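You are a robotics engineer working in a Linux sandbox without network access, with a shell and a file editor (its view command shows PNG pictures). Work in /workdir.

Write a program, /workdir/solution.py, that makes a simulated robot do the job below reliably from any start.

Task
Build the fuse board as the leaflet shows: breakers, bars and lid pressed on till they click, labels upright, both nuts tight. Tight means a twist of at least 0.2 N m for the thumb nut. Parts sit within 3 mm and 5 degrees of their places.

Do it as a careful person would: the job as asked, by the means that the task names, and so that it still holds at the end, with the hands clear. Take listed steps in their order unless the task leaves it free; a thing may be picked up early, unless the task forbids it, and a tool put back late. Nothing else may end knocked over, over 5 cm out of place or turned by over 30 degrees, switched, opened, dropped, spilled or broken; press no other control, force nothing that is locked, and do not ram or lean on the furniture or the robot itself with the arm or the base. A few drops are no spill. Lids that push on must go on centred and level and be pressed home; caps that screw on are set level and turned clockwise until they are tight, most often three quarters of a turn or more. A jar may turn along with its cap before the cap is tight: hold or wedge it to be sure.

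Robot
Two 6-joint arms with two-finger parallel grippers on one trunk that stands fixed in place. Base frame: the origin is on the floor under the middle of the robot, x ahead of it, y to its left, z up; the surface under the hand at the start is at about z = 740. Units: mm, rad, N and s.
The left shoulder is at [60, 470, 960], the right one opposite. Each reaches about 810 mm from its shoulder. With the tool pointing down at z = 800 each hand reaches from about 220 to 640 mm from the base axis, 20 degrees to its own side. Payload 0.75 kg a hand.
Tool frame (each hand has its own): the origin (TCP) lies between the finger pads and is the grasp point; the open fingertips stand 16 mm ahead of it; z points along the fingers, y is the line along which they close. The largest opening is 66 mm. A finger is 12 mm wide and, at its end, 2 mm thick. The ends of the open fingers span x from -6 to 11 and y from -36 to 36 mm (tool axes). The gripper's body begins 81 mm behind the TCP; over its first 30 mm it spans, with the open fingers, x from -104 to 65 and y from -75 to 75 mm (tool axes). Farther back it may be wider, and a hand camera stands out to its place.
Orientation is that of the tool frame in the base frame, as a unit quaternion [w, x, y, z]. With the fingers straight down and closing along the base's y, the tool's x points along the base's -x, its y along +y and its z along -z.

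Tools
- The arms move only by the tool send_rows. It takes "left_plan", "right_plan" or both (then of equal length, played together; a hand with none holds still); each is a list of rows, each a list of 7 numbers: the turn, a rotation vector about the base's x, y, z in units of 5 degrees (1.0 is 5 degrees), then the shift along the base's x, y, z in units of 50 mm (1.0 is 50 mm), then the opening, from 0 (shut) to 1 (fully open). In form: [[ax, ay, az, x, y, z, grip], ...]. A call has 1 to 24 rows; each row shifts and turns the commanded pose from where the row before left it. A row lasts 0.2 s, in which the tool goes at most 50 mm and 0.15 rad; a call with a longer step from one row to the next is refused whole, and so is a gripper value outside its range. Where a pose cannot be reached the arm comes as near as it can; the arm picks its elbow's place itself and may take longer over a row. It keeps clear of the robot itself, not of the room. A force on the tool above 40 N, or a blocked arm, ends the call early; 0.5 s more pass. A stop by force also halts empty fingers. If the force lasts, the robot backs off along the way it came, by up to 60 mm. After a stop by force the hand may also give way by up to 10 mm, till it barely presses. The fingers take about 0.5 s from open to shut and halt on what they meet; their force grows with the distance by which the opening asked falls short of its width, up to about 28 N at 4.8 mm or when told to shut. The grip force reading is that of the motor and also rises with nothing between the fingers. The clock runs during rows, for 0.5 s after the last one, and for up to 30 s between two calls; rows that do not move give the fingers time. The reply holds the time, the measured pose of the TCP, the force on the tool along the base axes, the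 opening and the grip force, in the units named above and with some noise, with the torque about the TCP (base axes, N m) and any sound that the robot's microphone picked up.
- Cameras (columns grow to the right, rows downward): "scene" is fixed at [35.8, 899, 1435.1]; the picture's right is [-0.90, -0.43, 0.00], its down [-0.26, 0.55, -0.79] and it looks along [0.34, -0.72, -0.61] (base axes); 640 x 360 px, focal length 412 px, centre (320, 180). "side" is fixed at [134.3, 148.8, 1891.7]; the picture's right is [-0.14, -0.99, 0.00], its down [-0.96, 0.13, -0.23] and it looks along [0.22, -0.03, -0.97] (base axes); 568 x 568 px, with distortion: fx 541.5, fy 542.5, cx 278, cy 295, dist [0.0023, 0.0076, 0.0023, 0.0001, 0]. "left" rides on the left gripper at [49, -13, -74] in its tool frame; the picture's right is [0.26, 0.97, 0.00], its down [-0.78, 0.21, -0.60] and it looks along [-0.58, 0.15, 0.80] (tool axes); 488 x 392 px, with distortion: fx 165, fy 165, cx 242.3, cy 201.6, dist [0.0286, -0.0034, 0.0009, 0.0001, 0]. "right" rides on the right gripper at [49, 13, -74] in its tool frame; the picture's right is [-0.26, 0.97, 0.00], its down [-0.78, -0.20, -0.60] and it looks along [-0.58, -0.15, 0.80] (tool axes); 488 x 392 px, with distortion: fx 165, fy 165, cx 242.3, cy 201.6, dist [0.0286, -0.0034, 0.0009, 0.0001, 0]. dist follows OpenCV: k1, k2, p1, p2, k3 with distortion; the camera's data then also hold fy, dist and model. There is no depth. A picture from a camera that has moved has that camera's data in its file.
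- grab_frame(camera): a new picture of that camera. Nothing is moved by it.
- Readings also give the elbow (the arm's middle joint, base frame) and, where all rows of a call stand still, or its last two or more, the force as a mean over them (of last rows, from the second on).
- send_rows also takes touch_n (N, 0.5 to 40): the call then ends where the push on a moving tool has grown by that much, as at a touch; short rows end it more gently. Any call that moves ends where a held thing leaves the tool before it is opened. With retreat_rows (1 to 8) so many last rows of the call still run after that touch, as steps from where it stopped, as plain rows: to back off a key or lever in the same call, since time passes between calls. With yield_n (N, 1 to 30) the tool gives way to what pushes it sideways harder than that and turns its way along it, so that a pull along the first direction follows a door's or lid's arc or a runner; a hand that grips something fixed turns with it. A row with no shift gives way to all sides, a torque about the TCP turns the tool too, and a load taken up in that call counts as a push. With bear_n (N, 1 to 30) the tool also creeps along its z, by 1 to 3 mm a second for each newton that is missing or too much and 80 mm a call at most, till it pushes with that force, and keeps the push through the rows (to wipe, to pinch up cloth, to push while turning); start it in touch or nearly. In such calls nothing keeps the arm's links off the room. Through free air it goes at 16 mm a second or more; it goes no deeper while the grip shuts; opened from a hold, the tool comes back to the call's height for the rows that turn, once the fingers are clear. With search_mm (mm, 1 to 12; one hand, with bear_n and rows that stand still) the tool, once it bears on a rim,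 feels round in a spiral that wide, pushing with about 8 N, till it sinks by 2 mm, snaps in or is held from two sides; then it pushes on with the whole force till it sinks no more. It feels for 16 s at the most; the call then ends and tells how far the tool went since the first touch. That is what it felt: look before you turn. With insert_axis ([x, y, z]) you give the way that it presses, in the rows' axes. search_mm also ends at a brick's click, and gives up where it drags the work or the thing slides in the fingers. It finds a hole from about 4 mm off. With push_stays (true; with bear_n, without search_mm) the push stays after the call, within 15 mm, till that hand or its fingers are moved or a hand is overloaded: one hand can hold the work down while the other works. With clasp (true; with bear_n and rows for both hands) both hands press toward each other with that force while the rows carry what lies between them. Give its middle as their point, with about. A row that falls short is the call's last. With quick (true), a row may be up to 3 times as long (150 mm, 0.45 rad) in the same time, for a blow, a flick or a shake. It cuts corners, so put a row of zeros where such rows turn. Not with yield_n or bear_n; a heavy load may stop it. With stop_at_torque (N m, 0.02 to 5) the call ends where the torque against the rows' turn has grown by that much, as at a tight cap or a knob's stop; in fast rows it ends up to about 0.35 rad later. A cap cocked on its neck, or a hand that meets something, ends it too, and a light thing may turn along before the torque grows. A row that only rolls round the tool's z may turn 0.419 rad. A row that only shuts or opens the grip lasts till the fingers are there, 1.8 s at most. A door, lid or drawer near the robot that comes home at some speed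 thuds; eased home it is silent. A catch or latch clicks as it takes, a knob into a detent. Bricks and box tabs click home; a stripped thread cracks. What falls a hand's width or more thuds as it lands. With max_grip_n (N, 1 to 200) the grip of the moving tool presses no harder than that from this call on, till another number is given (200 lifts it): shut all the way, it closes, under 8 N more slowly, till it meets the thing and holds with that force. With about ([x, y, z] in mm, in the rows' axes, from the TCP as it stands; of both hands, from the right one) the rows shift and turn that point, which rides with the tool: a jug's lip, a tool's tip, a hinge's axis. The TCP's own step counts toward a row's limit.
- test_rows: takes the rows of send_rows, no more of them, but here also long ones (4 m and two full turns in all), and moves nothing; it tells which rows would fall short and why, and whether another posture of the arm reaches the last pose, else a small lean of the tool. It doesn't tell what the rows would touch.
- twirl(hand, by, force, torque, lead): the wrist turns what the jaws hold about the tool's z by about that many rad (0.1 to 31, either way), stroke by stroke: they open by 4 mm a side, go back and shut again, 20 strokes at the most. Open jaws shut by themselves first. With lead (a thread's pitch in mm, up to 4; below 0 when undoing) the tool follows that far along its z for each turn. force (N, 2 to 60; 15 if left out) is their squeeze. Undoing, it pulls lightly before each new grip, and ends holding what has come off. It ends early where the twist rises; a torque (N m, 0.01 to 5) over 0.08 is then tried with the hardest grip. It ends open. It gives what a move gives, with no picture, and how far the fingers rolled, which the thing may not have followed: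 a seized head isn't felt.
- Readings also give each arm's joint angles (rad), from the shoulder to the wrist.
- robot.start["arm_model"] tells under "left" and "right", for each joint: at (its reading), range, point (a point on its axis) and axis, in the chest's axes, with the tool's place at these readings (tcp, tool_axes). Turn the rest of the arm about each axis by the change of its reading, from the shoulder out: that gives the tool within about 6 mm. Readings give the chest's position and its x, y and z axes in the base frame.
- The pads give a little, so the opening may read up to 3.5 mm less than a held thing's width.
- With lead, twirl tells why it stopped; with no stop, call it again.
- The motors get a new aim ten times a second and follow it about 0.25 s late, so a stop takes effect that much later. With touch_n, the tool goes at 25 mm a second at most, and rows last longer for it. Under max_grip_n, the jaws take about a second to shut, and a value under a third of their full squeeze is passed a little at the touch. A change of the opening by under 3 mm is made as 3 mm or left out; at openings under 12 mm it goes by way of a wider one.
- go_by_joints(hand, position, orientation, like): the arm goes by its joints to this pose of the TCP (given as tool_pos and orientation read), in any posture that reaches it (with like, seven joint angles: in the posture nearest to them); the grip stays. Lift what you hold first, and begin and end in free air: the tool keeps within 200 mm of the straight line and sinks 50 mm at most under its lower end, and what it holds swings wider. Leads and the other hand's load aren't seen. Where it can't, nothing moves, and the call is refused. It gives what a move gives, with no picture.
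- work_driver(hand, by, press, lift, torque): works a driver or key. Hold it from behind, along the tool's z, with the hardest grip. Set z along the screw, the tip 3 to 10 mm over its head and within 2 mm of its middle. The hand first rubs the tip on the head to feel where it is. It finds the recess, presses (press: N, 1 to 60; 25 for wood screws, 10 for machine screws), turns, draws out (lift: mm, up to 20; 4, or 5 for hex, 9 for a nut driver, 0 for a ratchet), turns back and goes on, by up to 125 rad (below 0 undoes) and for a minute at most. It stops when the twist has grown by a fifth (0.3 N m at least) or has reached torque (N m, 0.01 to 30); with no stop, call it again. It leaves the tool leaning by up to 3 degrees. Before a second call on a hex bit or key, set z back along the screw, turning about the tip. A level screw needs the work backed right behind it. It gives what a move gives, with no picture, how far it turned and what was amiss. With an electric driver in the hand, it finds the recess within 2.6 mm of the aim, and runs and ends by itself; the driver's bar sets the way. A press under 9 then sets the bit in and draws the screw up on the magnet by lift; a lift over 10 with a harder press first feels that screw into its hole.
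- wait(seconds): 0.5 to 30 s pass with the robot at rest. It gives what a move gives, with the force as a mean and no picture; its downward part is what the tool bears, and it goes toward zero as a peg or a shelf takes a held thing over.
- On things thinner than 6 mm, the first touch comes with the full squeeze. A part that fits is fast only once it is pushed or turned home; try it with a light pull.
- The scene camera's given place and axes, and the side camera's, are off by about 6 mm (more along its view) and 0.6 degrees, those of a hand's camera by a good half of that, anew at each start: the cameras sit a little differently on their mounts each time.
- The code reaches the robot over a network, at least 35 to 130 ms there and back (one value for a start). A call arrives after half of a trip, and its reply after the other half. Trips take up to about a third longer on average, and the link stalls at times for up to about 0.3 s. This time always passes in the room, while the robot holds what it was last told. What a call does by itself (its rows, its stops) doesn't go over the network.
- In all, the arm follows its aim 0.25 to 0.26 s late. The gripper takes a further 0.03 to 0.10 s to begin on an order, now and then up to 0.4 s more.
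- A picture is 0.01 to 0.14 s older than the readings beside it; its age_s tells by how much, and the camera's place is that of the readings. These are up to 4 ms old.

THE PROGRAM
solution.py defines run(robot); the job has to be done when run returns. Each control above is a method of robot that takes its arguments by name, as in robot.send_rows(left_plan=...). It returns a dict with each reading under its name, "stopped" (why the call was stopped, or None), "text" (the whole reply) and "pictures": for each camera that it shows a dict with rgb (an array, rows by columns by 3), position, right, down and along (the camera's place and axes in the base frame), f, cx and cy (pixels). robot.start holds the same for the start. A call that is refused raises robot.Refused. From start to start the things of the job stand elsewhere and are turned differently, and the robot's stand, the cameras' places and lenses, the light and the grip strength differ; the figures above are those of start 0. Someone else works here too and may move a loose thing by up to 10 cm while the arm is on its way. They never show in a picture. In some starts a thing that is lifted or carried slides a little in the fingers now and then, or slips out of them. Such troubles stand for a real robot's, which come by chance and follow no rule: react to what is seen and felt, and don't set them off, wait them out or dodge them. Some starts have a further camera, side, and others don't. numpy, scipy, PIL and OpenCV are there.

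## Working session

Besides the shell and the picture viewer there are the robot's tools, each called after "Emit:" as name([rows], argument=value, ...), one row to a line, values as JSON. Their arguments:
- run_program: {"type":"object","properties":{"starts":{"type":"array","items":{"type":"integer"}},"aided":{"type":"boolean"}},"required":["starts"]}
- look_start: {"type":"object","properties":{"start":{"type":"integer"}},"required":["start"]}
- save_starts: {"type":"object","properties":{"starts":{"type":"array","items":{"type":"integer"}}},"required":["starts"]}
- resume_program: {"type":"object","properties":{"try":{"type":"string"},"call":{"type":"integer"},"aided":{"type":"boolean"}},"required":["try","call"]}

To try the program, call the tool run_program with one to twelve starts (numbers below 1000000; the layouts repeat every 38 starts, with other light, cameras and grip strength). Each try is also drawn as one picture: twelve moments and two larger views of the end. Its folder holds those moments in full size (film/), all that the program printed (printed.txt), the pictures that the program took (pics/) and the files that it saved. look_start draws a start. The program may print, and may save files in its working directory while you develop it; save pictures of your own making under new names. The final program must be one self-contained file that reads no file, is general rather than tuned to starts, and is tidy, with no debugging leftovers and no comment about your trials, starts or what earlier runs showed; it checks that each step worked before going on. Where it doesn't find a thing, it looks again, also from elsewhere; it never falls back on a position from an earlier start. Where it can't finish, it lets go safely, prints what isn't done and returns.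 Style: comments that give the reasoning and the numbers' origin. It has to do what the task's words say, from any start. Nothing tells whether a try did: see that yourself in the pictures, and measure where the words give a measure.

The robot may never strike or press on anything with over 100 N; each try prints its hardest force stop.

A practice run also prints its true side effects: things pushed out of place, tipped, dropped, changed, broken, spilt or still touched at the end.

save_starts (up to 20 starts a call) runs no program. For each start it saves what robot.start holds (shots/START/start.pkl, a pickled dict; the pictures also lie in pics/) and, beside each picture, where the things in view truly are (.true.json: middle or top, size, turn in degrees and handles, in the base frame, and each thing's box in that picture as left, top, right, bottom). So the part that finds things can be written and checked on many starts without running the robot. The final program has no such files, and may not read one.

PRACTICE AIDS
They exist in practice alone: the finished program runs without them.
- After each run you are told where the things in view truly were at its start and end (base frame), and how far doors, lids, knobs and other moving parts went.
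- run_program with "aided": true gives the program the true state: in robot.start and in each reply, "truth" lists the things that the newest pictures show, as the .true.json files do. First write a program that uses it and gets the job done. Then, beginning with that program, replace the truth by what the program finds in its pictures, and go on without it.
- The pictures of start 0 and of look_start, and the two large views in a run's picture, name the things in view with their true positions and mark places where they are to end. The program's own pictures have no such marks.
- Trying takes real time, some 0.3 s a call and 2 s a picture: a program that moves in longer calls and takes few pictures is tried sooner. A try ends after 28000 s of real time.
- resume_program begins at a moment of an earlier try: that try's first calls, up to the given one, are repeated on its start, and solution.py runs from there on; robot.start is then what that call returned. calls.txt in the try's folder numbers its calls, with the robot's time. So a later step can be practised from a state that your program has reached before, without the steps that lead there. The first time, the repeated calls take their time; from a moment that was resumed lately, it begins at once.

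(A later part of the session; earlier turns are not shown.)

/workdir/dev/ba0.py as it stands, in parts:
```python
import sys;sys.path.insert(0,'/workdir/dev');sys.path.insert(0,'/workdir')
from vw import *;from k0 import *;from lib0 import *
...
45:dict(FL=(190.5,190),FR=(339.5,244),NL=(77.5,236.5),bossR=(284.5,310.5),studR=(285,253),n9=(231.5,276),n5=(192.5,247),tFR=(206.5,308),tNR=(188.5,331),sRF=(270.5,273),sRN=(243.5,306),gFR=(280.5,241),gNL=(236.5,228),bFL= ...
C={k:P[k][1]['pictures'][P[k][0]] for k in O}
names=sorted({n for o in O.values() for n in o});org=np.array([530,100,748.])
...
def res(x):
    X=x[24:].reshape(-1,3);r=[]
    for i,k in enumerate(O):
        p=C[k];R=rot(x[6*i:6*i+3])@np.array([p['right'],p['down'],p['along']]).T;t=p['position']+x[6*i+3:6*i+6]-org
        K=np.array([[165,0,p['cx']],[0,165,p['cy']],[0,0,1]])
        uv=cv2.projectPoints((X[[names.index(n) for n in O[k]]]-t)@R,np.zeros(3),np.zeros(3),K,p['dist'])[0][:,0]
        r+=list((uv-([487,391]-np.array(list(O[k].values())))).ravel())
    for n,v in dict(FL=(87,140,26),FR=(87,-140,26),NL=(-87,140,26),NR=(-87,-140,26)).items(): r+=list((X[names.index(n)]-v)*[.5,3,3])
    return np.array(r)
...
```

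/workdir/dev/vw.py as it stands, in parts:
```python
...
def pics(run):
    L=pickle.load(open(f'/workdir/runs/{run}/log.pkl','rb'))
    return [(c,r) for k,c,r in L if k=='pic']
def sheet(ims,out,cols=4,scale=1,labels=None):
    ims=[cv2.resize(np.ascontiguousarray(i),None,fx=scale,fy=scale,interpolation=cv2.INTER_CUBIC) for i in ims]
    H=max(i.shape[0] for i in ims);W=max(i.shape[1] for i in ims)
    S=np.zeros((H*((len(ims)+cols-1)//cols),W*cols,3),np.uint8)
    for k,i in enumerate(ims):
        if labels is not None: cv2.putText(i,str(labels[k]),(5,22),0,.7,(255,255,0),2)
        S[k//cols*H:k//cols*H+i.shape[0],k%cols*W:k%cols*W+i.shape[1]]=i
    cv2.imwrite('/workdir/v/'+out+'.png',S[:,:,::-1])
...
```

View /workdir/v/a.png

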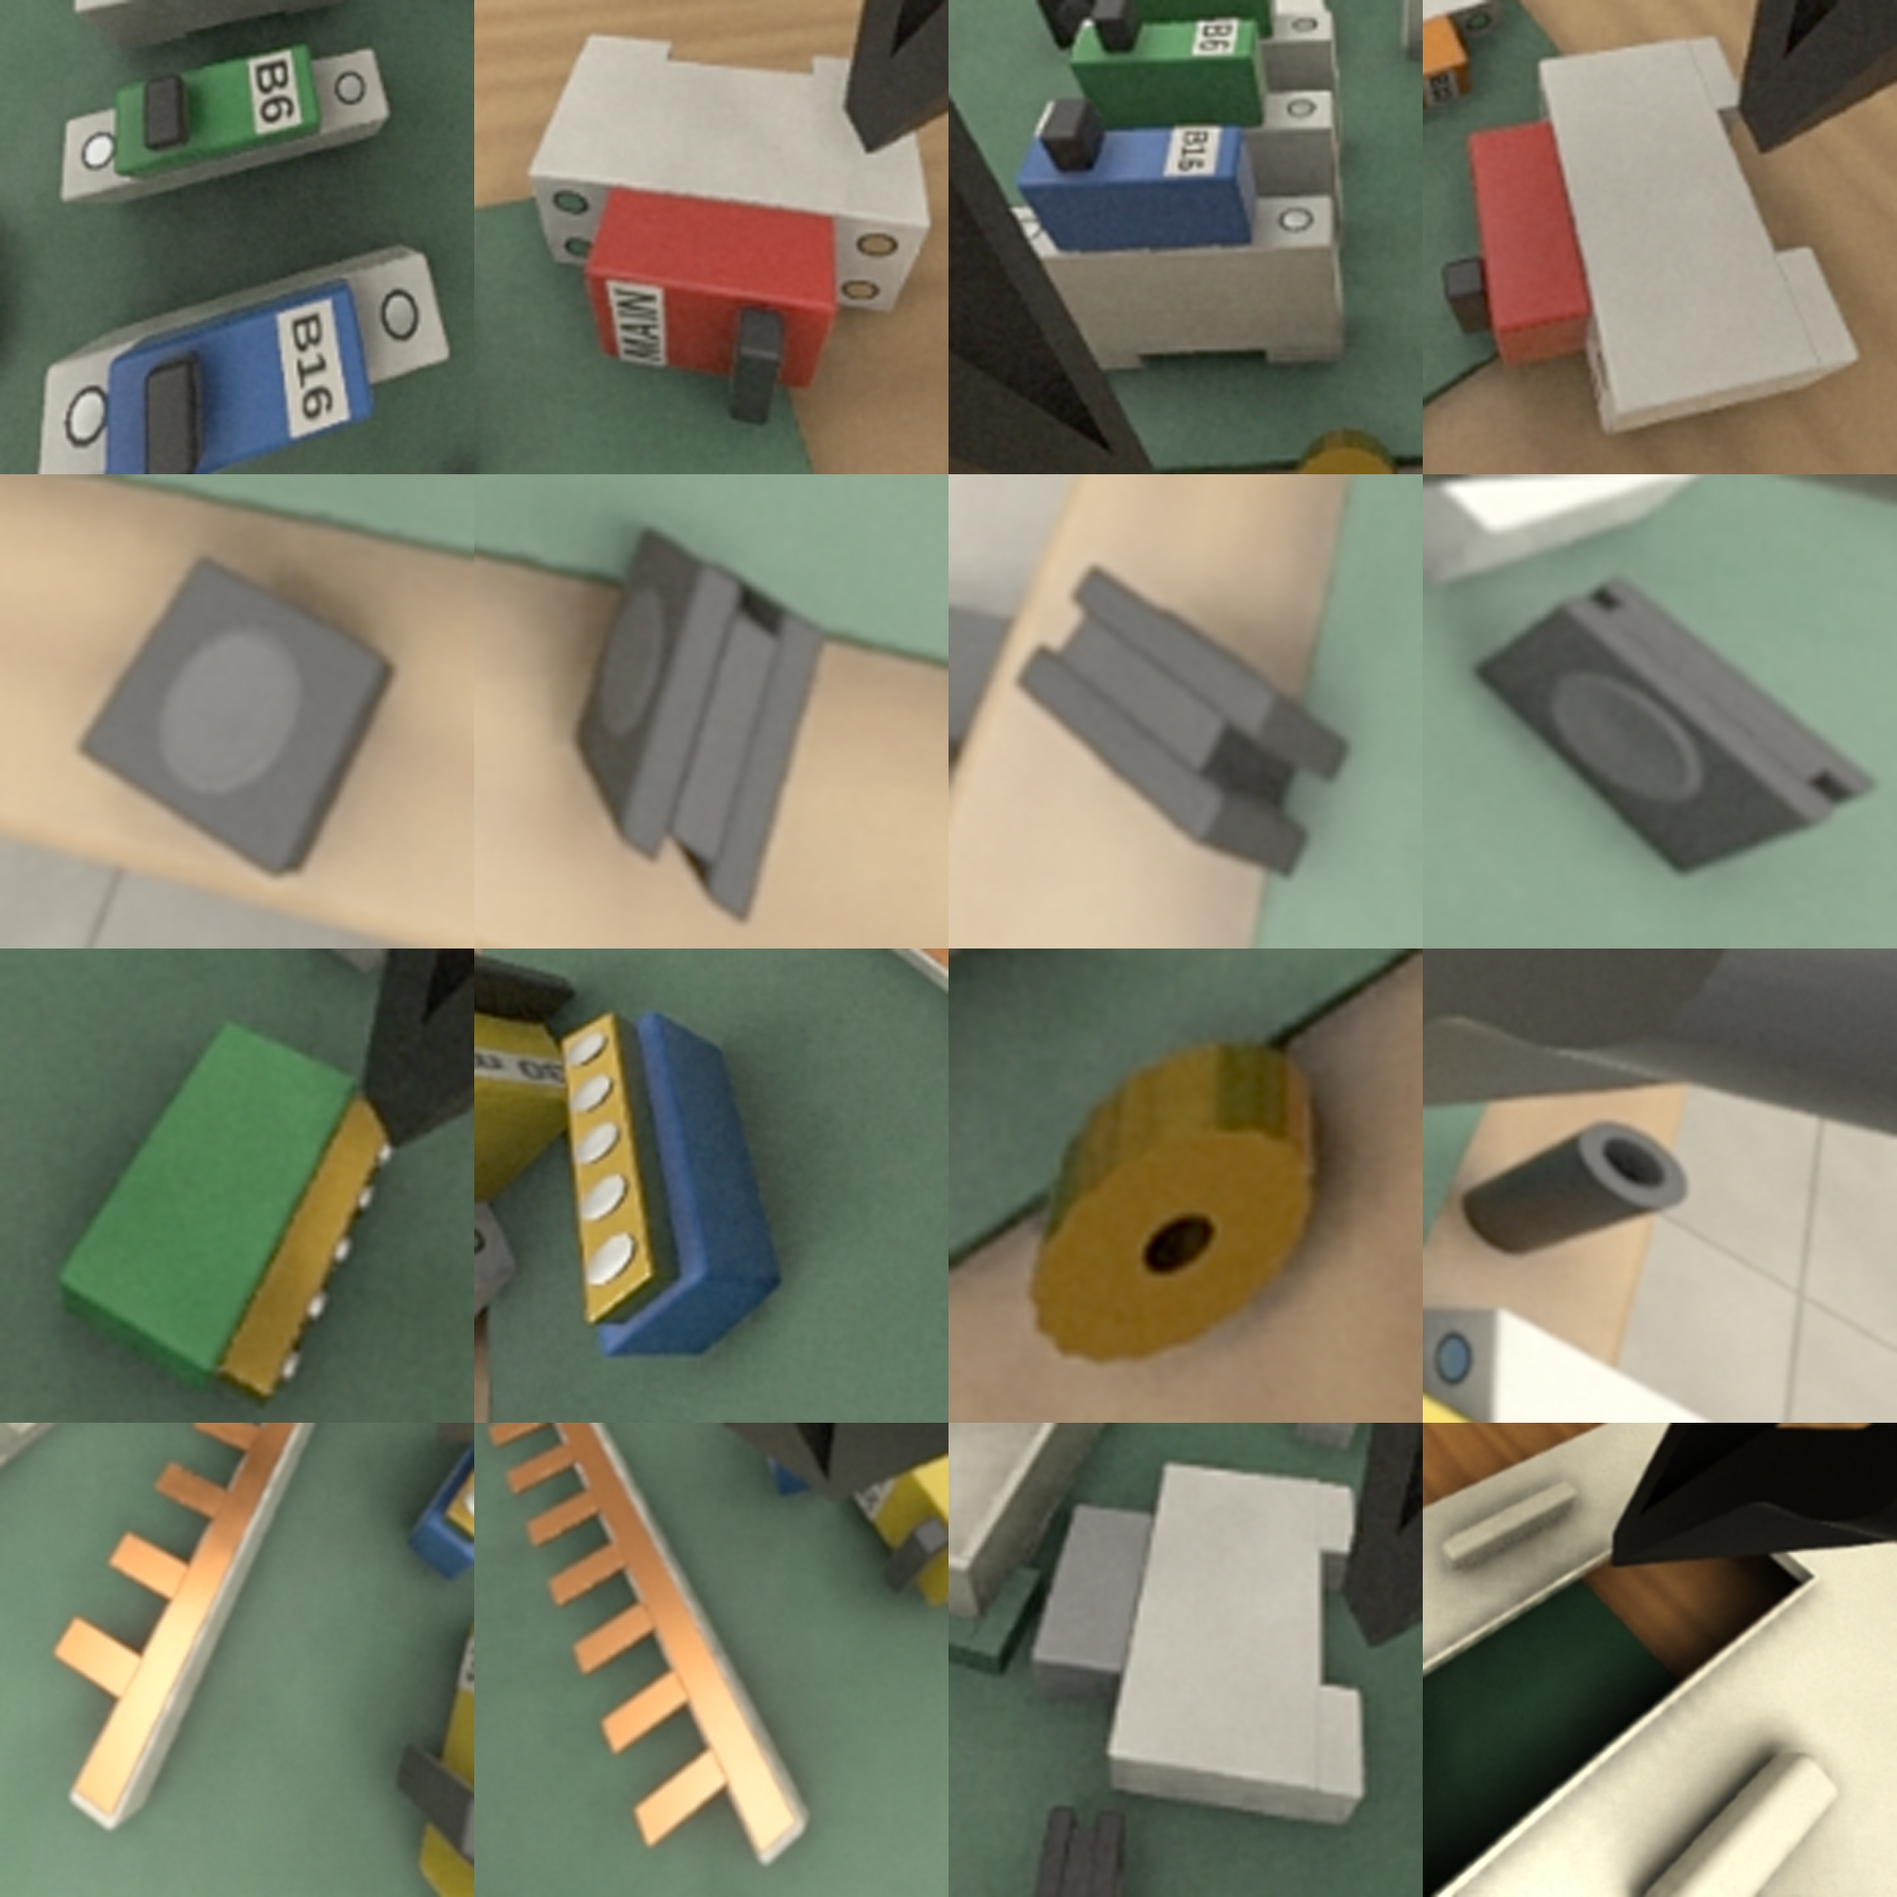

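```bash
mkdir -p /workdir/src && cd /workdir/src; cat > 10_base.py <<'E'
import itertools

import cv2
import numpy as np
from scipy.spatial import ConvexHull
from scipy.spatial.transform import Rotation

X, Y, Z = np.eye(3)
DEG = np.pi / 180
norm = np.linalg.norm


# ---------------------------------------------------------------- poses

def rot(vector):
    """Matrix of a rotation vector."""
    return cv2.Rodrigues(np.asarray(vector, float))[0]


def turn_of(R):
    """Rotation vector of a matrix, or of the matrix in a pose."""
    return Rotation.from_matrix(R[..., :3, :3]).as_rotvec()


def pose(R=np.eye(3), p=(0, 0, 0)):
    T = np.eye(4)
    T[:3, :3], T[:3, 3] = R, p
    return T


def inv(T):
    return pose(T[:3, :3].T, -T[:3, :3].T @ T[:3, 3])


def place(T, points):
    """Points carried by a pose."""
    return points @ T[:3, :3].T + T[:3, 3]


def nudged(T, step):
    """A pose shifted by step[:3] and turned about its own origin by step[3:], in the outer frame's axes."""
    return pose(rot(step[3:]) @ T[:3, :3], T[:3, 3] + step[:3])


def shifted(T, shift):
    return pose(T[:3, :3], T[:3, 3] + shift)


def gap(A, B):
    """The step that nudges A into B."""
    return np.r_[B[:3, 3] - A[:3, 3], turn_of(B[:3, :3] @ A[:3, :3].T)]


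def unit(v):
    return v / np.maximum(norm(v, axis=-1, keepdims=True), 1e-9)


def dot(a, b):
    return np.einsum('...i,...i', a, b)
E
cat > 20_shape.py <<'E'


# ---------------------------------------------------------------- shapes

# Colours (RGB) of faces that look up, in a picture whose colour cast has been taken out.
PAINT = {
    'none': (120, 120, 120), 'mat': (66, 108, 76), 'wood': (185, 140, 88), 'white': (215, 212, 200),
    'black': (42, 42, 42), 'red': (190, 45, 42), 'yellow': (220, 185, 45), 'orange': (220, 118, 30),
    'blue': (55, 92, 165), 'green': (55, 135, 65), 'grey': (150, 150, 156), 'copper': (205, 120, 55),
    'brass': (170, 130, 35), 'steel': (175, 178, 172), 'smoke': (80, 92, 72), 'hole': (14, 14, 14),
}
COLOUR = {name: k for k, name in enumerate(PAINT)}
RGB = np.array(list(PAINT.values()), np.float32)
MOST_FACES = 14


def box(xs, ys, zs, colour, solid=True):
    """A box by its spans; a lone number is a width about zero. What isn't solid is only print on a face."""
    spans = [(-s / 2, s / 2) if np.isscalar(s) else s for s in (xs, ys, zs)]
    return np.array(list(itertools.product(*spans)), float), colour, solid


def rod(a, b, across, span, colour, axis=2, solid=True):
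    """A cylinder along an axis as a prism of 12 sides, whose flats and corners miss the circle alike."""
    angle = np.arange(12) * np.pi / 6
    ring = np.c_[np.cos(angle), np.sin(angle)] * across / 2 * 1.017 + (a, b)
    return np.vstack([np.insert(ring, axis, end, 1) for end in span]), colour, solid


class Shape:
    """A union of convex pieces, with points along its edges, which are what is sought in pictures."""

    def __init__(self, pieces, step=2.5):
        self.corners = [corners for corners, _, _ in pieces]
        self.colour = np.array([COLOUR[colour] for _, colour, _ in pieces])
        self.solid = np.array([solid for _, _, solid in pieces])
        self.step = step
        self.faces = [self.faces_of(corners) for corners in self.corners]
        self.count = np.array([len(faces) for faces in self.faces])
        self.planes = np.array([np.resize(faces, (MOST_FACES, 4)) for faces in self.faces], np.float32)
        spans = [np.c_[corners.min(0), corners.max(0)] for corners in self.corners]
        self.boxes = np.array([list(itertools.product(*span)) for span in spans])
        everything = np.vstack([c for c, solid in zip(self.corners, self.solid) if solid])
        self.hull = everything[ConvexHull(everything).vertices]
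        self.middle = (everything.min(0) + everything.max(0)) / 2
        self.radius = norm(self.hull - self.middle, axis=1).max()
        self.sample_edges()

    @staticmethod
    def faces_of(corners):
        planes = ConvexHull(corners).equations
        return planes[np.unique(planes.round(4) + 0.0, axis=0, return_index=True)[1]]

    def heights(self, points):
        """How far each point lies outside each piece, by its nearest face; below zero it is inside."""
        flat = self.planes.reshape(-1, 4)
        return (points @ flat[:, :3].T + flat[:, 3]).reshape(len(points), -1, MOST_FACES).max(2)

    def colour_at(self, points):
        """Colour of the last piece that holds each point, or -1."""
        inside = self.heights(points) < 0
        last = inside.shape[1] - 1 - inside[:, ::-1].argmax(1)
        return np.where(inside.any(1), self.colour[last], -1)

    def sample_edges(self):
        rows, first = [], 0
        for corners, faces in zip(self.corners, self.faces):
            touching = np.abs(corners @ faces[:, :3].T + faces[:, 3]) < 1e-3
            for f, g in itertools.combinations(range(len(faces)), 2):
                ends = np.flatnonzero(touching[:, f] & touching[:, g])
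                if len(ends) == 2:
                    length = norm(corners[ends[0]] - corners[ends[1]])
                    n = int(length / self.step + 0.8) if length < 1 else max(1, round(length / self.step))
                    rows += [(*(ends + first), (k + .5) / n, length / n, *faces[f, :3], *faces[g, :3])
                             for k in range(n)]
            first += len(corners)
        rows = np.array(rows)
        corners = np.vstack(self.corners)
        a, b = corners[rows[:, 0].astype(int)], corners[rows[:, 1].astype(int)]
        points, n1, n2 = a + (b - a) * rows[:, 2:3], rows[:, 4:7], rows[:, 7:10]
        # The four quarters round an edge tell a true edge from a buried one or a seam in a plain face.
        own, one, two, out = (self.colour_at(points + 0.03 * (s * n1 + t * n2))
                              for s, t in ((-1, -1), (1, -1), (-1, 1), (1, 1)))
        buried = (one >= 0) & (two >= 0) & (out >= 0)
        seam = (out < 0) & (((one == own) & (two < 0)) | ((two == own) & (one < 0)))
        smooth = dot(n1, n2) > 0.8
        keep = ~buried & (~seam | smooth)
        keep &= np.isin(np.arange(len(rows)), np.unique(points.round(2), axis=0, return_index=True)[1])
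        self.recipe = rows[keep, :3]
        self.points, self.along, self.lengths = points[keep], unit(b - a)[keep], rows[keep, 3]
        self.n1, self.n2, self.smooth = n1[keep], n2[keep], smooth[keep]
        self.hollow = (out >= 0)[keep]
E
cat > 30_sight.py <<'E'


# ---------------------------------------------------------------- pictures

class View:
    """One picture and the pose T of its camera (x to the right, y down, z along the view)."""

    def __init__(self, picture):
        self.raw = np.asarray(picture['rgb'], np.float32)
        self.height, self.width = self.raw.shape[:2]
        axes = np.array([picture['right'], picture['down'], picture['along']], float).T
        self.T = pose(Rotation.from_matrix(axes).as_matrix(), picture['position'])
        self.f = np.array([picture['f'], picture.get('fy', picture['f'])], float)
        self.centre = np.array([picture['cx'], picture['cy']], float)
        self.dist = np.array(picture.get('dist', np.zeros(5)), float)
        self.riders = []        # (thing, pose in the camera's frame) of the fingers and of what they hold
        self.prior = None       # (pose, weights) that the camera is expected at
        self.balance(np.ones(3))

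    def balance(self, gain):
        self.gain = gain
        self.image = cv2.GaussianBlur(self.raw, (0, 0), 0.6) * gain.astype(np.float32)

    def pixels(self, points):
        """Pixels of points in the camera's frame; those far out of view stay out of it."""
        xy = points[..., :2] / np.maximum(points[..., 2:], 1e-3)
        x, y = xy[..., 0], xy[..., 1]
        k1, k2, p1, p2, k3 = self.dist
        r2 = np.minimum(x * x + y * y, 4.5)
        radial = 1 + r2 * (k1 + r2 * (k2 + r2 * k3))
        skew = 2 * np.clip(x * y, -2.25, 2.25)
        bent = np.stack([x * radial + p1 * skew + p2 * (r2 + 2 * np.minimum(x * x, 4.5)),
                         y * radial + p2 * skew + p1 * (r2 + 2 * np.minimum(y * y, 4.5))], -1)
        return bent * self.f + self.centre

    def project(self, points):
        return self.pixels(place(inv(self.T), points))

    def slopes(self, pixels):
        """The rays through pixels, as x / z and y / z."""
        K = np.array([[self.f[0], 0, self.centre[0]], [0, self.f[1], self.centre[1]], [0, 0, 1]])
        return cv2.undistortPoints(np.asarray(pixels, float).reshape(-1, 1, 2), K, self.dist)[:, 0]

    def shows(self, pixels, margin=3):
        return ((pixels >= margin) & (pixels <= (self.width - 1 - margin, self.height - 1 - margin))).all(-1)

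    def read(self, pixels, image=None):
        """Interpolated values at an array (rows, columns, 2) of pixels."""
        return cv2.remap(self.image if image is None else image, pixels.astype(np.float32), None,
                         cv2.INTER_LINEAR, borderMode=cv2.BORDER_REPLICATE)

    def cast_of(self, things):
        """(thing, pose in the camera's frame) for the given loose things and all that rides with the camera."""
        back, riding = inv(self.T), [thing for thing, _ in self.riders]
        return [(t, back @ t.T) for t in things if t not in riding and t.T is not None] + self.riders


def trace(cast, slopes):
    """Depth, index in the cast (-1 for none), colour and normal of what each ray meets first."""
    slopes = slopes.astype(np.float32)
    rays = np.c_[slopes, np.ones(len(slopes), np.float32)]
    depth = np.full(len(rays), np.inf, np.float32)
    who, colour = np.full(len(rays), -1), np.zeros(len(rays), int)
    normal = np.zeros((len(rays), 3), np.float32)
    for index, (thing, T) in enumerate(cast):
        shape = thing.shape
        corners = place(T, shape.boxes)
        flat = corners[..., :2] / np.maximum(corners[..., 2:], 0.1)
        low, high = flat.min(1), flat.max(1)
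        ahead = corners[..., 2] > 0.1
        # A piece that reaches behind the camera may show anywhere, one wholly behind it nowhere.
        low[~ahead.all(1)], high[~ahead.all(1)] = -9, 9
        low[~ahead.any(1)], high[~ahead.any(1)] = 9, -9
        near = np.flatnonzero(((slopes > low.min(0)) & (slopes < high.max(0))).all(1))
        x, y = slopes[near, :1], slopes[near, 1:]
        ray, piece = np.nonzero((x > low[:, 0]) & (x < high[:, 0]) & (y > low[:, 1]) & (y < high[:, 1]))
        ray = near[ray]
        normals = shape.planes[..., :3] @ T[:3, :3].T.astype(np.float32)
        offsets = normals @ T[:3, 3].astype(np.float32) - shape.planes[..., 3]
        for group, faces in ((shape.count[piece] <= 6, 6), (shape.count[piece] > 6, MOST_FACES)):
            r, p = ray[group], piece[group]
            if not len(r):
                continue
            rate = np.einsum('kfi,ki->kf', normals[p, :faces], rays[r])
            reach = offsets[p, :faces] / np.where(np.abs(rate) < 1e-9, 1e-9, rate)
            entry = np.where(rate < 0, reach, -np.inf)
            face, enter = entry.argmax(1), entry.max(1)
            hits = np.flatnonzero((enter < np.where(rate >= 0, reach, np.inf).min(1)) & (enter > 0)
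                                  & (enter < depth[r]))
            hits = hits[np.argsort(-enter[hits])]       # the nearest hit is written last
            r, p = r[hits], p[hits]
            depth[r], who[r], colour[r], normal[r] = enter[hits], index, shape.colour[p], normals[p, face[hits]]
    return depth, who, colour, normal


class Edges:
    """The points on the edges of the sought things that a view should show, and the step in colour at each."""

    def __init__(self, view, things, sought):
        self.view = view
        cast = view.cast_of(things)
        self.cast = [thing for thing, _ in cast]
        found = [(np.zeros(0, int), np.zeros(0, int), np.zeros((0, 3)), np.zeros((0, 3)), np.zeros(0))]
        for index, (thing, T) in enumerate(cast):
            if thing not in sought:
                continue
            shape = thing.shape
            points, eye = place(T, shape.points), inv(T)[:3, 3] - shape.points
            front1, front2 = dot(shape.n1, eye) > 0, dot(shape.n2, eye) > 0
            along = shape.along @ T[:3, :3].T
            run = (along[:, :2] - points[:, :2] * along[:, 2:] / np.maximum(points[:, 2:], 1))
            span = norm(run, axis=1) * shape.lengths * view.f[0] / np.maximum(points[:, 2], 1)
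            # Points closer than 2.5 px tell the same, so they are thinned, evenly by the golden ratio.
            spaced = np.arange(len(span)) * 0.618034 % 1 < span / 2.5
            keep = np.flatnonzero(np.where(shape.smooth, front1 != front2, front1 | front2 | shape.hollow)
                                  & spaced & (points[:, 2] > 8) & view.shows(view.pixels(points)))
            found.append((np.full(len(keep), index), keep, points[keep], along[keep], span[keep]))
        who, sample, points, along, span = (np.concatenate(column) for column in zip(*found))
        slopes = points[:, :2] / points[:, 2:]
        across = unit(along[:, :2] - slopes * along[:, 2:])[:, ::-1] * (-1, 1)
        aside = across * 1.0 / view.f[0]
        depth, met, colour, normal = (a.reshape(3, len(who), *a.shape[1:]) for a in
                                      trace(cast, np.vstack([slopes, slopes - aside, slopes + aside])))
        # Light comes from above: an upright face has about 0.65 of the brightness of a level one.
        shade = 0.65 + 0.35 * np.clip(normal[1:] @ view.T[2, :3], -0.3, 1)
        tones = RGB[colour[1:]] * shade[..., None]
        step = tones[1] - tones[0]
        plain = np.array([t.plain for t in self.cast] + [True])[met[1:]]
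        hidden = np.minimum(depth[1], depth[2]) < points[:, 2] * 0.85
        crease = (dot(normal[1], normal[2]) < 0.8) | (np.abs(np.minimum(depth[1], 9e3) - depth[2]) > 6)
        sure = (norm(step, axis=1) > 28) & (met[1:] >= 0).all(0)
        keep = ((depth[0] > points[:, 2] - 0.6) & ((met[1] == who) | (met[2] == who)) & (sure | crease)
                & (plain | (met[1:] == who)).all(0) & ~hidden)
        self.who, self.sample = who[keep], sample[keep]
        self.expected = np.where(sure[:, None], unit(step), 0)[keep]
        self.tones, self.sure = tones[:, keep], sure[keep]
        same = colour[1] == colour[2]
        self.trust = (np.where(same, np.where(sure, 0.5, 0.2), 1.0) * np.where(sure | same, 1, 0.4))[keep]
        self.local, self.heading = np.zeros((2, len(self.who), 3))
        for index in np.unique(self.who):
            mine, shape = self.who == index, self.cast[index].shape
            self.local[mine], self.heading[mine] = shape.points[self.sample[mine]], shape.along[self.sample[mine]]

    def now(self):
        """The points and their edges' directions in the camera's frame, at the present poses."""
        poses = dict(self.view.cast_of(self.cast))
        T = np.array([poses[thing] for thing in self.cast])[self.who]
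        return (np.einsum('kij,kj->ki', T[:, :3, :3], self.local) + T[:, :3, 3],
                np.einsum('kij,kj->ki', T[:, :3, :3], self.heading))

    def match(self, reach):
        """Looks for each edge within reach px across it, and takes the strongest near step of the right colour."""
        view = self.view
        points, along = self.now()
        start = view.pixels(points)
        tangent = unit(view.pixels(points + along * 0.2) - start)
        self.across = tangent[:, ::-1] * (-1, 1)
        self.target, self.weight = start, np.zeros(len(start))
        if not len(start):
            return
        offsets = np.arange(-reach - 1, reach + 1.1, 0.5)
        line = start[:, None] + offsets[:, None] * self.across[:, None]
        profile = sum(view.read(line + tangent[:, None] * k) for k in (-1.2, 0, 1.2)) / 3
        change = profile[:, 2:] - profile[:, :-2]
        size = norm(change, axis=2)
        towards = dot(change, self.expected[:, None])
        # Steps count relative to the brightness, so that a dark edge can stand beside a bright one.
        strength = np.where(self.sure[:, None], towards * np.clip(towards / (size + 1e-6), 0, 1) ** 2, size)
        level = np.sqrt(profile[:, 1:-1].mean(2) + 20) / 11
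        middle, offsets = strength[:, 1:-1], offsets[2:-2]
        peak = (middle >= strength[:, :-2]) & (middle > strength[:, 2:]) & view.shows(line[:, 2:-2], 1)
        merit = np.sqrt(np.clip(middle / level[:, 1:-1], 0, 30)) * np.exp(-0.5 * (offsets / (0.8 * reach)) ** 2)
        best = np.where(peak, merit, 0).argmax(1)
        k = np.arange(len(best))
        left, top, right = strength[k, best], strength[k, best + 1], strength[k, best + 2]
        shift = offsets[best] + 0.25 * np.clip((left - right) / np.minimum(left - 2 * top + right, -1e-6), -1, 1)
        self.target = start + shift[:, None] * self.across
        # Grain makes steps of up to about 3 grey levels a pixel; from 10 on an edge is beyond doubt.
        self.clear = peak[k, best] * np.clip((top / level[k, best + 1] - 3) / 7, 0, 1)
        self.weight = self.trust * self.clear

    def errors(self):
        points = self.now()[0]
        return dot(self.view.pixels(points) - self.target, self.across), points

    def agreement(self, thing):
        """How much edge of a thing should show, and the share of it that is found within about a pixel."""
        if not len(self.who) or thing not in self.cast:
            return 0.0, 0.0
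        mine = self.who == self.cast.index(thing)
        good = self.weight[mine] @ np.exp(-0.5 * (self.errors()[0][mine] / 0.8) ** 2)
        return self.trust[mine].sum(), good / max(self.trust[mine].sum(), 1e-6)
E
cd /workdir; cat > dev/mk.py <<'E'
import glob,sys,types
def source(upto='99'):
    return ''.join(open(f).read() for f in sorted(glob.glob('/workdir/src/*.py')) if f.split('/')[-1][:2]<=upto)
def load(upto='99'):
    g={}
    for f in sorted(glob.glob('/workdir/src/*.py')):
        if f.split('/')[-1][:2]<=upto: exec(compile(open(f).read(),f,'exec'),g)
    return g
E
cat > dev/m0.py <<'E'
# parametric models + offline bundle adjustment
import sys;sys.path.insert(0,'/workdir/dev');sys.path.insert(0,'/workdir')
import mk;globals().update(mk.load('30'))
import json,os,pickle
PR=dict(hx=87,hy=140,hz=26,wall=3,floor=3,nb=3.5,nw=23,ny=69,railx=17.5,railz=9.5,sy0=91,sy1=97,sx=19.5,sz=20.5,stud=122,bd=20,bz=17,sd=7,studz=73,tx0=-58,tx1=-42.5,ty=85,tz=35,tw=1.8,tf=28,
 kx0=57,kx1=74,ky0=16.5,ky1=79,kz=11,kw=1.6,mx0=-235,mx1=105,my0=-400,my1=465,tabx=-270,taby=-565,tabx1=400,
 bx=40.5,bw=17.3,bw2=35.3,foot=7,slot=18,sh=48,nx=22.5,nz=68,nin=.3,l0=-16,l1=-8,lw=13,lw2=28,lz=77,lab0=8,lab1=19,labw=15.5,labw2=32,sc=31.5,scd=7,
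 gl=29,gt=13,gh=23,gw=22,gg=5,barl=56,bart=14,barh=25,brl=52,brt=9,brh=32.5,
 sld=15.6,slh=40,sli=9,nd=26,nh=14,ni=7,cl=162,cw=10,ch=18,ct=1.2,cu=8,tl=20,tw_=7,
 cx=87,cy=140,cz=36,wx=23.5,wy=91,rim=2,rimz=38,hox=52,hol=60,hot=8,hoz=50,hole=9,lx=54,ly=188,lh=20)
if os.path.exists('/workdir/dev/pr.json'): PR.update(json.load(open('/workdir/dev/pr.json')))
def frame(xs,ys,zs,w,c):
    return [box((xs[0],xs[0]+w),ys,zs,c),box((xs[1]-w,xs[1]),ys,zs,c),box(xs,(ys[0],ys[0]+w),zs,c),box(xs,(ys[1]-w,ys[1]),zs,c)]
def M(p):
    P=types.SimpleNamespace(**p);o={}
    h=[box(2*P.hx,2*P.hy,(0,P.floor),'white'),box((P.hx-P.wall,P.hx),2*P.hy,(0,P.hz),'white'),box((-P.hx,P.wall-P.hx),2*P.hy,(0,P.nb),'white')]
    e=[-P.hy,-P.ny-P.nw/2,-P.ny+P.nw/2,-P.nw/2,P.nw/2,P.ny-P.nw/2,P.ny+P.nw/2,P.hy]
    h+=[box((-P.hx,P.wall-P.hx),e[i:i+2],(0,P.hz),'white') for i in (0,2,4,6)]
    h+=[box(2*P.railx,2*P.sy0,(P.floor,P.railz),'steel'),box((P.tx0,P.tx1),2*P.ty,(P.floor,P.tf),'white')]+frame((P.tx0,P.tx1),(-P.ty,P.ty),(P.tf,P.tz),P.tw,'white')
    for s in(1,-1):
        S=lambda a,b:sorted((s*a,s*b))
        h+=[box(2*P.hx,S(P.hy-P.wall,P.hy),(0,P.hz),'white'),box(2*P.sx,S(P.sy0,P.sy1),(P.floor,P.sz),'black'),rod(0,s*P.stud,P.bd,(P.floor,P.bz),'white'),rod(0,s*P.stud,P.sd,(P.bz,P.studz),'white')]
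        h+=frame((P.kx0,P.kx1),S(P.ky0,P.ky1),(P.floor,P.kz),P.kw,'blue' if s>0 else 'green')
    o['housing']=h
    def brk(w,c,lw,labw,lever=True):
        b=[box(2*P.bx,w,(P.foot,P.sh),'white'),box((-P.bx,-P.slot),w,(0,P.foot),'white'),box((P.slot,P.bx),w,(0,P.foot),'white'),box(2*P.nx,w-2*P.nin,(P.sh,P.nz),c)]
        if lever: b+=[box((P.l0,P.l1),lw,(P.nz,P.lz),'black'),box((P.lab0,P.lab1),labw,(P.nz,P.nz+.1),'white',False)]
        return b
    for c in('blue','green','orange'): o[c]=brk(P.bw,c,P.lw,P.labw)
    o['blank']=brk(P.bw,'grey',0,0,False);o['main']=brk(P.bw2,'red',P.lw2,P.labw2);o['trip']=brk(P.bw2,'yellow',P.lw2,P.labw2)
    o['grommet']=[box((-P.gt/2,-P.gg/2),P.gl,(0,P.gh),'black'),box((P.gg/2,P.gt/2),P.gl,(0,P.gh),'black'),box(P.gg,P.gw,(0,P.gh),'black')]
    for n,c in(('neutral','blue'),('earth','green')): o[n]=[box(P.bart,P.barl,(0,P.barh),c),box(P.brt,P.brl,(P.barh,P.brh),'brass')]
    o['sleeve']=[rod(0,0,P.sld,(0,P.slh),'black'),rod(0,0,P.sli,(-.1,P.slh+.1),'hole',solid=False)]
    o['nut']=[rod(0,0,P.nd,(0,P.nh),'brass'),rod(0,0,P.ni,(-.1,P.nh+.1),'hole',solid=False)]
    o['comb']=[box(P.cw,P.cl,(0,P.ch),'white'),box(P.cu,P.cl-2,(P.ch,P.ch+P.ct),'copper')]+[box((P.cu/2,P.tl),(y-P.tw_/2,y+P.tw_/2),(P.ch,P.ch+P.ct),'copper') for y in np.arange(-63,64,18)]
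    c=[box(2*P.cx,(P.wy,P.cy),(P.cz-3,P.cz),'white'),box(2*P.cx,(-P.cy,-P.wy),(P.cz-3,P.cz),'white'),box((P.wx,P.cx),2*P.cy,(P.cz-3,P.cz),'white'),box((-P.cx,-P.wx),2*P.cy,(P.cz-3,P.cz),'white')]
    c+=frame((-P.cx,P.cx),(-P.cy,P.cy),(0,P.cz),3,'white')+frame((-P.wx-P.rim,P.wx+P.rim),(-P.wy-P.rim,P.wy+P.rim),(P.cz,P.rimz),P.rim,'white')
    for s in(1,-1): c+=[box((s*P.hox-P.hot/2,s*P.hox+P.hot/2),P.hol,(P.cz,P.hoz),'white'),rod(0,s*P.stud,P.hole,(P.cz-1,P.cz+.1),'hole',solid=False)]
    o['cover']=c
    o['lid']=[box(P.lx,P.ly,(0,P.lh),'smoke')]
    o['mat']=[box((P.mx0,P.mx1),(P.my0,P.my1),(-8,0),'mat')]
    o['table']=[box((P.tabx,P.tabx1),(P.taby,850),(-38,-8),'wood')]
    return o
import types
class Thing:
    plain=True
    def __init__(s,kind,T,shape=None): s.kind=kind;s.T=T;s.shape=shape
def shapes(p): return {k:Shape(v,dict(housing=3.5,cover=4,mat=8,table=10,lid=4).get(k,2.)) for k,v in M(p).items()}
def fingers():
    out=[]
    for s in(1,-1):
        tip=[(x,s*y,z) for x,z in((-3,18),(7,20.5)) for y in(0,2)]+[(x,s*y,-35) for x in(-19,19.5) for y in(4,19)]
        bump=[(x,s*y,z) for x,z in((19,-34),(27,-41),(28,-49),(19,-57),(-20,-57),(-20,-34)) for y in(5,25.5)]
        t=Thing('finger',None,Shape([(np.array(tip,float),'black',True),(np.array(bump,float),'black',True),box(39,sorted((6*s,26*s)),(-85,-55),'black')]));t.plain=False;out.append(t)
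    t=Thing('palm',None,Shape([box((-104,30),200,(-110,-79),'black')]));t.plain=False
    return out+[t]
FING=fingers()
MOUNT={h:pose(Rotation.from_matrix(np.array([[-.256*s,.9667,0],[-.776,-.2055*s,-.5964],[-.5765,-.1527*s,.8027]]).T).as_matrix(),[48.8,13*s,-74.5]) for h,s in(('left',-1),('right',1))}
def mkview(c,r):
    v=View(r['pictures'][c]);v.T0=v.T.copy();v.hand=c;v.r=r
    if c in MOUNT:
        o=r[c+'_opening']/2;B=inv(MOUNT[c]);v.riders=[(f,B@pose(p=(0,y,0))) for f,y in zip(FING,(o,-o,0))]
    return v
def draw(v,E,s=3,crop=None):
    im=cv2.resize((v.raw/255)**.75*255,None,fx=s,fy=s,interpolation=cv2.INTER_CUBIC).clip(0,255).astype(np.uint8)
    if len(E.who):
      r,pts=E.errors()
      for p,e,w in zip(v.pixels(pts),r,E.weight):
        cv2.circle(im,tuple(((p+.5)*s-.5).round().astype(int)),1,(0,0,255) if w==0 else (0,255,0) if abs(e)<.8 else (255,0,0),-1)
    if crop: im=im[crop[1]*s:crop[3]*s,crop[0]*s:crop[2]*s]
    return im[::-1,::-1] if v.hand in MOUNT else im
def bundle(views,things,free,params,reach,sig,tp=None,it=3,camsig=(8,.08)):
    "things: function view->list; free: list of things; params: names"
    Es=[Edges(v,things(v),things(v)) for v in views]
    for E in Es: E.match(reach)
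    nv,nf,npar=len(views),len(free),len(params);n=6*(nv+nf)+npar
    base={k:np.vstack([c for c,_,_ in v]) for k,v in M(PR).items()};D={}
    kinds={t.kind for E in Es for t in E.cast if t.kind in base};sh={t.kind:t.shape for E in Es for t in E.cast}
    for k in kinds: D[k]=np.zeros((len(sh[k].points),3,npar))
    for j,name in enumerate(params):
        m=M({**PR,name:PR[name]+.01})
        for k in kinds:
            d=(np.vstack([c for c,_,_ in m[k]])-base[k])/.01;rc=sh[k].recipe
            D[k][:,:,j]=d[rc[:,0].astype(int)]*(1-rc[:,2:])+d[rc[:,1].astype(int)]*rc[:,2:]
    dp=np.zeros(npar)
    for _ in range(it):
        H=np.zeros((n,n));b=np.zeros(n);tot=[]
        for i,(v,E) in enumerate(zip(views,Es)):
            if not len(E.who): continue
            r,pts=E.errors();a=E.across*v.f;g=np.c_[a,-dot(a,pts[:,:2])/pts[:,2]]/pts[:,2:]@v.T[:3,:3].T;W=place(v.T,pts)
            J=np.zeros((len(r),n));J[:,6*i:6*i+6]=-np.c_[g,np.cross(W-v.T[:3,3],g)]
            for k,t in enumerate(E.cast):
                m=E.who==k
                if not m.any(): continue
                if t in free: j=6*(nv+free.index(t));J[m,j:j+6]=np.c_[g[m],np.cross(W[m]-t.T[:3,3],g[m])]
                if npar: J[m,n-npar:]=np.einsum('ki,kij->kj',g[m]@t.T[:3,:3],D[t.kind][E.sample[m]])
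            if npar: r=r+J[:,n-npar:]@dp
            w=E.weight/(1+(r/sig)**2)**2/.5**2;H+=J.T@(J*w[:,None]);b-=J.T@(w*r);tot.append(np.abs(r[E.weight>.3]))
        def pri(j,T,T0,s): 
            w=1/np.array(s)**2;H[j:j+6,j:j+6]+=np.diag(w);b[j:j+6]+=w*gap(T,T0)
        for i,v in enumerate(views): pri(6*i,v.T,v.T1,[camsig[0]]*3+[camsig[1]]*3)
        for i,t in enumerate(free): pri(6*(nv+i),t.T,t.T0,t.sig)
        for j in range(npar): H[n-npar+j,n-npar+j]+=1/1.**2;b[n-npar+j]-=dp[j]/1.**2
        x=np.linalg.solve(H,b)
        for i,v in enumerate(views): v.T=nudged(v.T,x[6*i:6*i+6]);v.H=H[6*i:6*i+6,6*i:6*i+6]
        for i,t in enumerate(free): t.T=nudged(t.T,x[6*(nv+i):6*(nv+i)+6])
        dp+=x[n-npar:]
    sd=np.sqrt(np.diag(np.linalg.inv(H)))[n-npar:]
    for k,d in zip(params,dp): PR[k]=round(PR[k]+d,3)
    return Es,np.median(np.concatenate(tot)),dict(zip(params,sd))
E
cat > dev/t1.py <<'E'
from m0 import *;from vw import pics,sheet;import time
P=pics('004_start0');S=shapes(PR);org=np.array([530,100,748.])
def TH(k,c,R=np.eye(3)): return Thing(k,pose(R,np.array(c)-R@S[k].middle),S[k])
Rz=lambda a:rot(Z*a*DEG)
W=[Thing(k,pose(p=org),S[k]) for k in('table','mat','housing')]
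W+=[TH(k,c) for k,c in[('blue',(468,-265,786.5)),('blue',(578,-105,786.5)),('green',(468,-220,786.5)),('green',(468,-175,786.5))]]+[TH('cover',(607,478,773),Rz(82))]
V=[mkview(*p) for p in P];ims=[]
for i,v in enumerate(V):
    if v.hand=='left': v.T=nudged(v.T,np.r_[-4,-3,0,np.array([1.4,-2.8,-3])*DEG])
    if v.hand=='right': v.T=nudged(v.T,np.r_[-4,3,-4,np.array([-.9,-3.7,2.2])*DEG])
    v.T1=v.T.copy()
t=time.time()
for reach,sig in((12,6),(8,4),(5,2),(3,1.5)):
    Es,m,_=bundle(V,lambda v:W,[],[],reach,sig,camsig=(3,.03));print(m,time.time()-t)
for i,(v,E) in enumerate(zip(V,Es)):
    g=gap(v.T0,v.T);print(i,v.hand,g[:3].round(1),(g[3:]/DEG).round(1),np.round(E.agreement(W[2]),2))
sheet([draw(V[i],Es[i],2) for i in(3,14,17,33,43,29)],'a',cols=3)
pickle.dump([v.T for v in V],open('/workdir/dev/camT.pkl','wb'))
E
python3 dev/t1.py
```

```text
0.7976735216285549 1.973886251449585
0.6091565771548767 3.8481624126434326
0.52887930734967 5.590996265411377
0.488601483126595 7.358368873596191
0 left [-3.7 -2.8  1.7] [ 1.6 -2.5 -2.7] [715.     0.72]
1 left [-4.8 -3.4 -0.1] [ 1.3 -2.7 -2.9] [7.815e+02 7.100e-01]
2 left [-5.  -3.7 -0.3] [ 1.4 -2.6 -3.1] [8.333e+02 6.900e-01]
3 left [-7.  -2.5 -0.8] [ 1.6 -3.4 -3.2] [8.763e+02 5.600e-01]
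4 left [-4.6  0.5 -0.7] [ 1.1 -3.4 -3. ] [6.307e+02 4.800e-01]
5 left [-5.2  0.7 -0.9] [ 1.1 -3.6 -2.9] [420.7    0.56]
6 left [-4.7  0.4 -1.2] [ 0.6 -3.5 -3.3] [7.055e+02 6.400e-01]
7 left [-5.5 -2.6 -2.1] [ 0.9 -2.8 -3.3] [6.289e+02 5.900e-01]
8 left [-6.7 -3.5 -1.5] [ 1.1 -2.7 -3.7] [350.3    0.67]
9 left [-6.4 -0.2 -2.6] [ 0.5 -3.4 -3.6] [6.39e+02 6.20e-01]
10 left [-1.3 -1.4 -0.2] [ 0.6 -3.6 -2.6] [6.215e+02 5.500e-01]
11 left [-0.1 -2.3  1.9] [ 0.9 -2.9 -3. ] [8.465e+02 5.400e-01]
12 left [-4.9 -0.2 -0.3] [ 1.4 -3.2 -3.4] [5.363e+02 4.700e-01]
13 left [-1.6 -5.4  1.9] [ 2.3 -1.  -2.6] [420.6    0.47]
14 left [ 2.5 -4.1  3.1] [ 0.9 -2.3 -3.3] [7.01e+02 5.30e-01]
15 left [ 0.7 -2.2  1.7] [ 1.2 -2.5 -3. ] [7.024e+02 6.300e-01]
16 left [-2.6 -0.1  1.8] [ 1.5 -3.1 -3.2] [373.6    0.57]
17 left [-4.4 -1.8  2.5] [ 2.4 -2.  -3.3] [28.    0.55]
18 left [-9.  -3.7  0.6] [ 3.7 -2.8 -3.4] [0. 0.]
19 left [-4.9 -2.5  3.6] [ 2.3 -1.4 -3.1] [0. 0.]
20 left [-7.6 -4.9  0.1] [ 3.2 -2.4 -3.5] [0. 0.]
21 left [-4.6 -1.3  1.9] [ 2.5 -1.9 -3.8] [14.2   0.57]
22 left [-7.4  1.7  6.4] [ 1.4 -1.5 -4.2] [0. 0.]
23 left [-8.6 -8.8  6. ] [ 1.3 -1.5 -4. ] [0. 0.]
24 left [-8.4  2.9  4.8] [ 0.5 -1.8 -4.2] [350.2    0.52]
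25 left [-16.3  14.   -0.5] [-0.6 -4.8 -4. ] [12.   0.9]
26 left [-7.4 -2.1  2.7] [ 0.3 -2.1 -3.5] [6.412e+02 5.400e-01]
27 left [-1.8  0.1 -1.4] [-0.1 -2.9 -3.5] [511.6    0.68]
28 left [ 2.  -2.5  0.9] [-0.6 -2.3 -3.8] [255.2    0.67]
29 side [ 7.1 -8.4  2.2] [0.3 0.3 0.2] [6.86e+02 6.50e-01]
30 scene [-5.4 -1.8  2.3] [ 0.4 -0.5  0.2] [518.3    0.74]
31 left [-4.2 -3.  -0.1] [ 1.4 -2.6 -2.7] [0. 0.]
32 right [-1.6  1.8 -4. ] [-1.2 -3.   1.9] [7.554e+02 7.300e-01]
33 right [-2.   1.7 -2.7] [-1.3 -2.7  2.5] [190.8    0.63]
34 right [ 0.6  1.6 -1.2] [-1.3 -2.3  2.7] [147.5    0.63]
35 right [1.8 4.7 0.6] [-1.5 -2.2  2.4] [530.6    0.64]
36 right [-1.9  3.3 -3.7] [-1.5 -3.1  2.1] [6.353e+02 5.200e-01]
37 right [-3.5  9.3 -3.9] [-2.8 -2.5  1.9] [0. 0.]
38 right [2.1 3.4 0.3] [-2.  -2.   2.4] [132.     0.47]
39 right [3.9 3.6 3.5] [-2.2 -1.7  3.1] [303.6    0.69]
40 right [-0.2  5.  -4.5] [-1.3 -2.8  3.2] [89.8   0.33]
41 right [-0.1  2.2 -0.8] [-0.8 -2.3  3.5] [498.1    0.55]
42 right [-6.7  2.3 -2.2] [-0.3 -2.9  3. ] [179.     0.47]
43 right [-3.2  3.4 -3.7] [-1.  -3.   2.6] [462.8    0.58]
44 right [-1.3  3.6  0.2] [-0.8 -2.6  2.3] [248.     0.75]
45 right [-2.7  4.  -2.2] [-1.2 -3.3  2.2] [7.427e+02 5.900e-01]
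46 right [-1.1  3.6 -4.4] [ 0.  -3.1  2.4] [466.7    0.68]
47 right [-4.1  3.1 -4.1] [ 0.1 -3.3  2. ] [0. 0.]
48 side [ 6.4 -8.4  2.2] [0.3 0.3 0.2] [6.86e+02 6.40e-01]
49 scene [-5.1 -1.1  2. ] [ 0.4 -0.4  0.2] [517.1    0.68]
```

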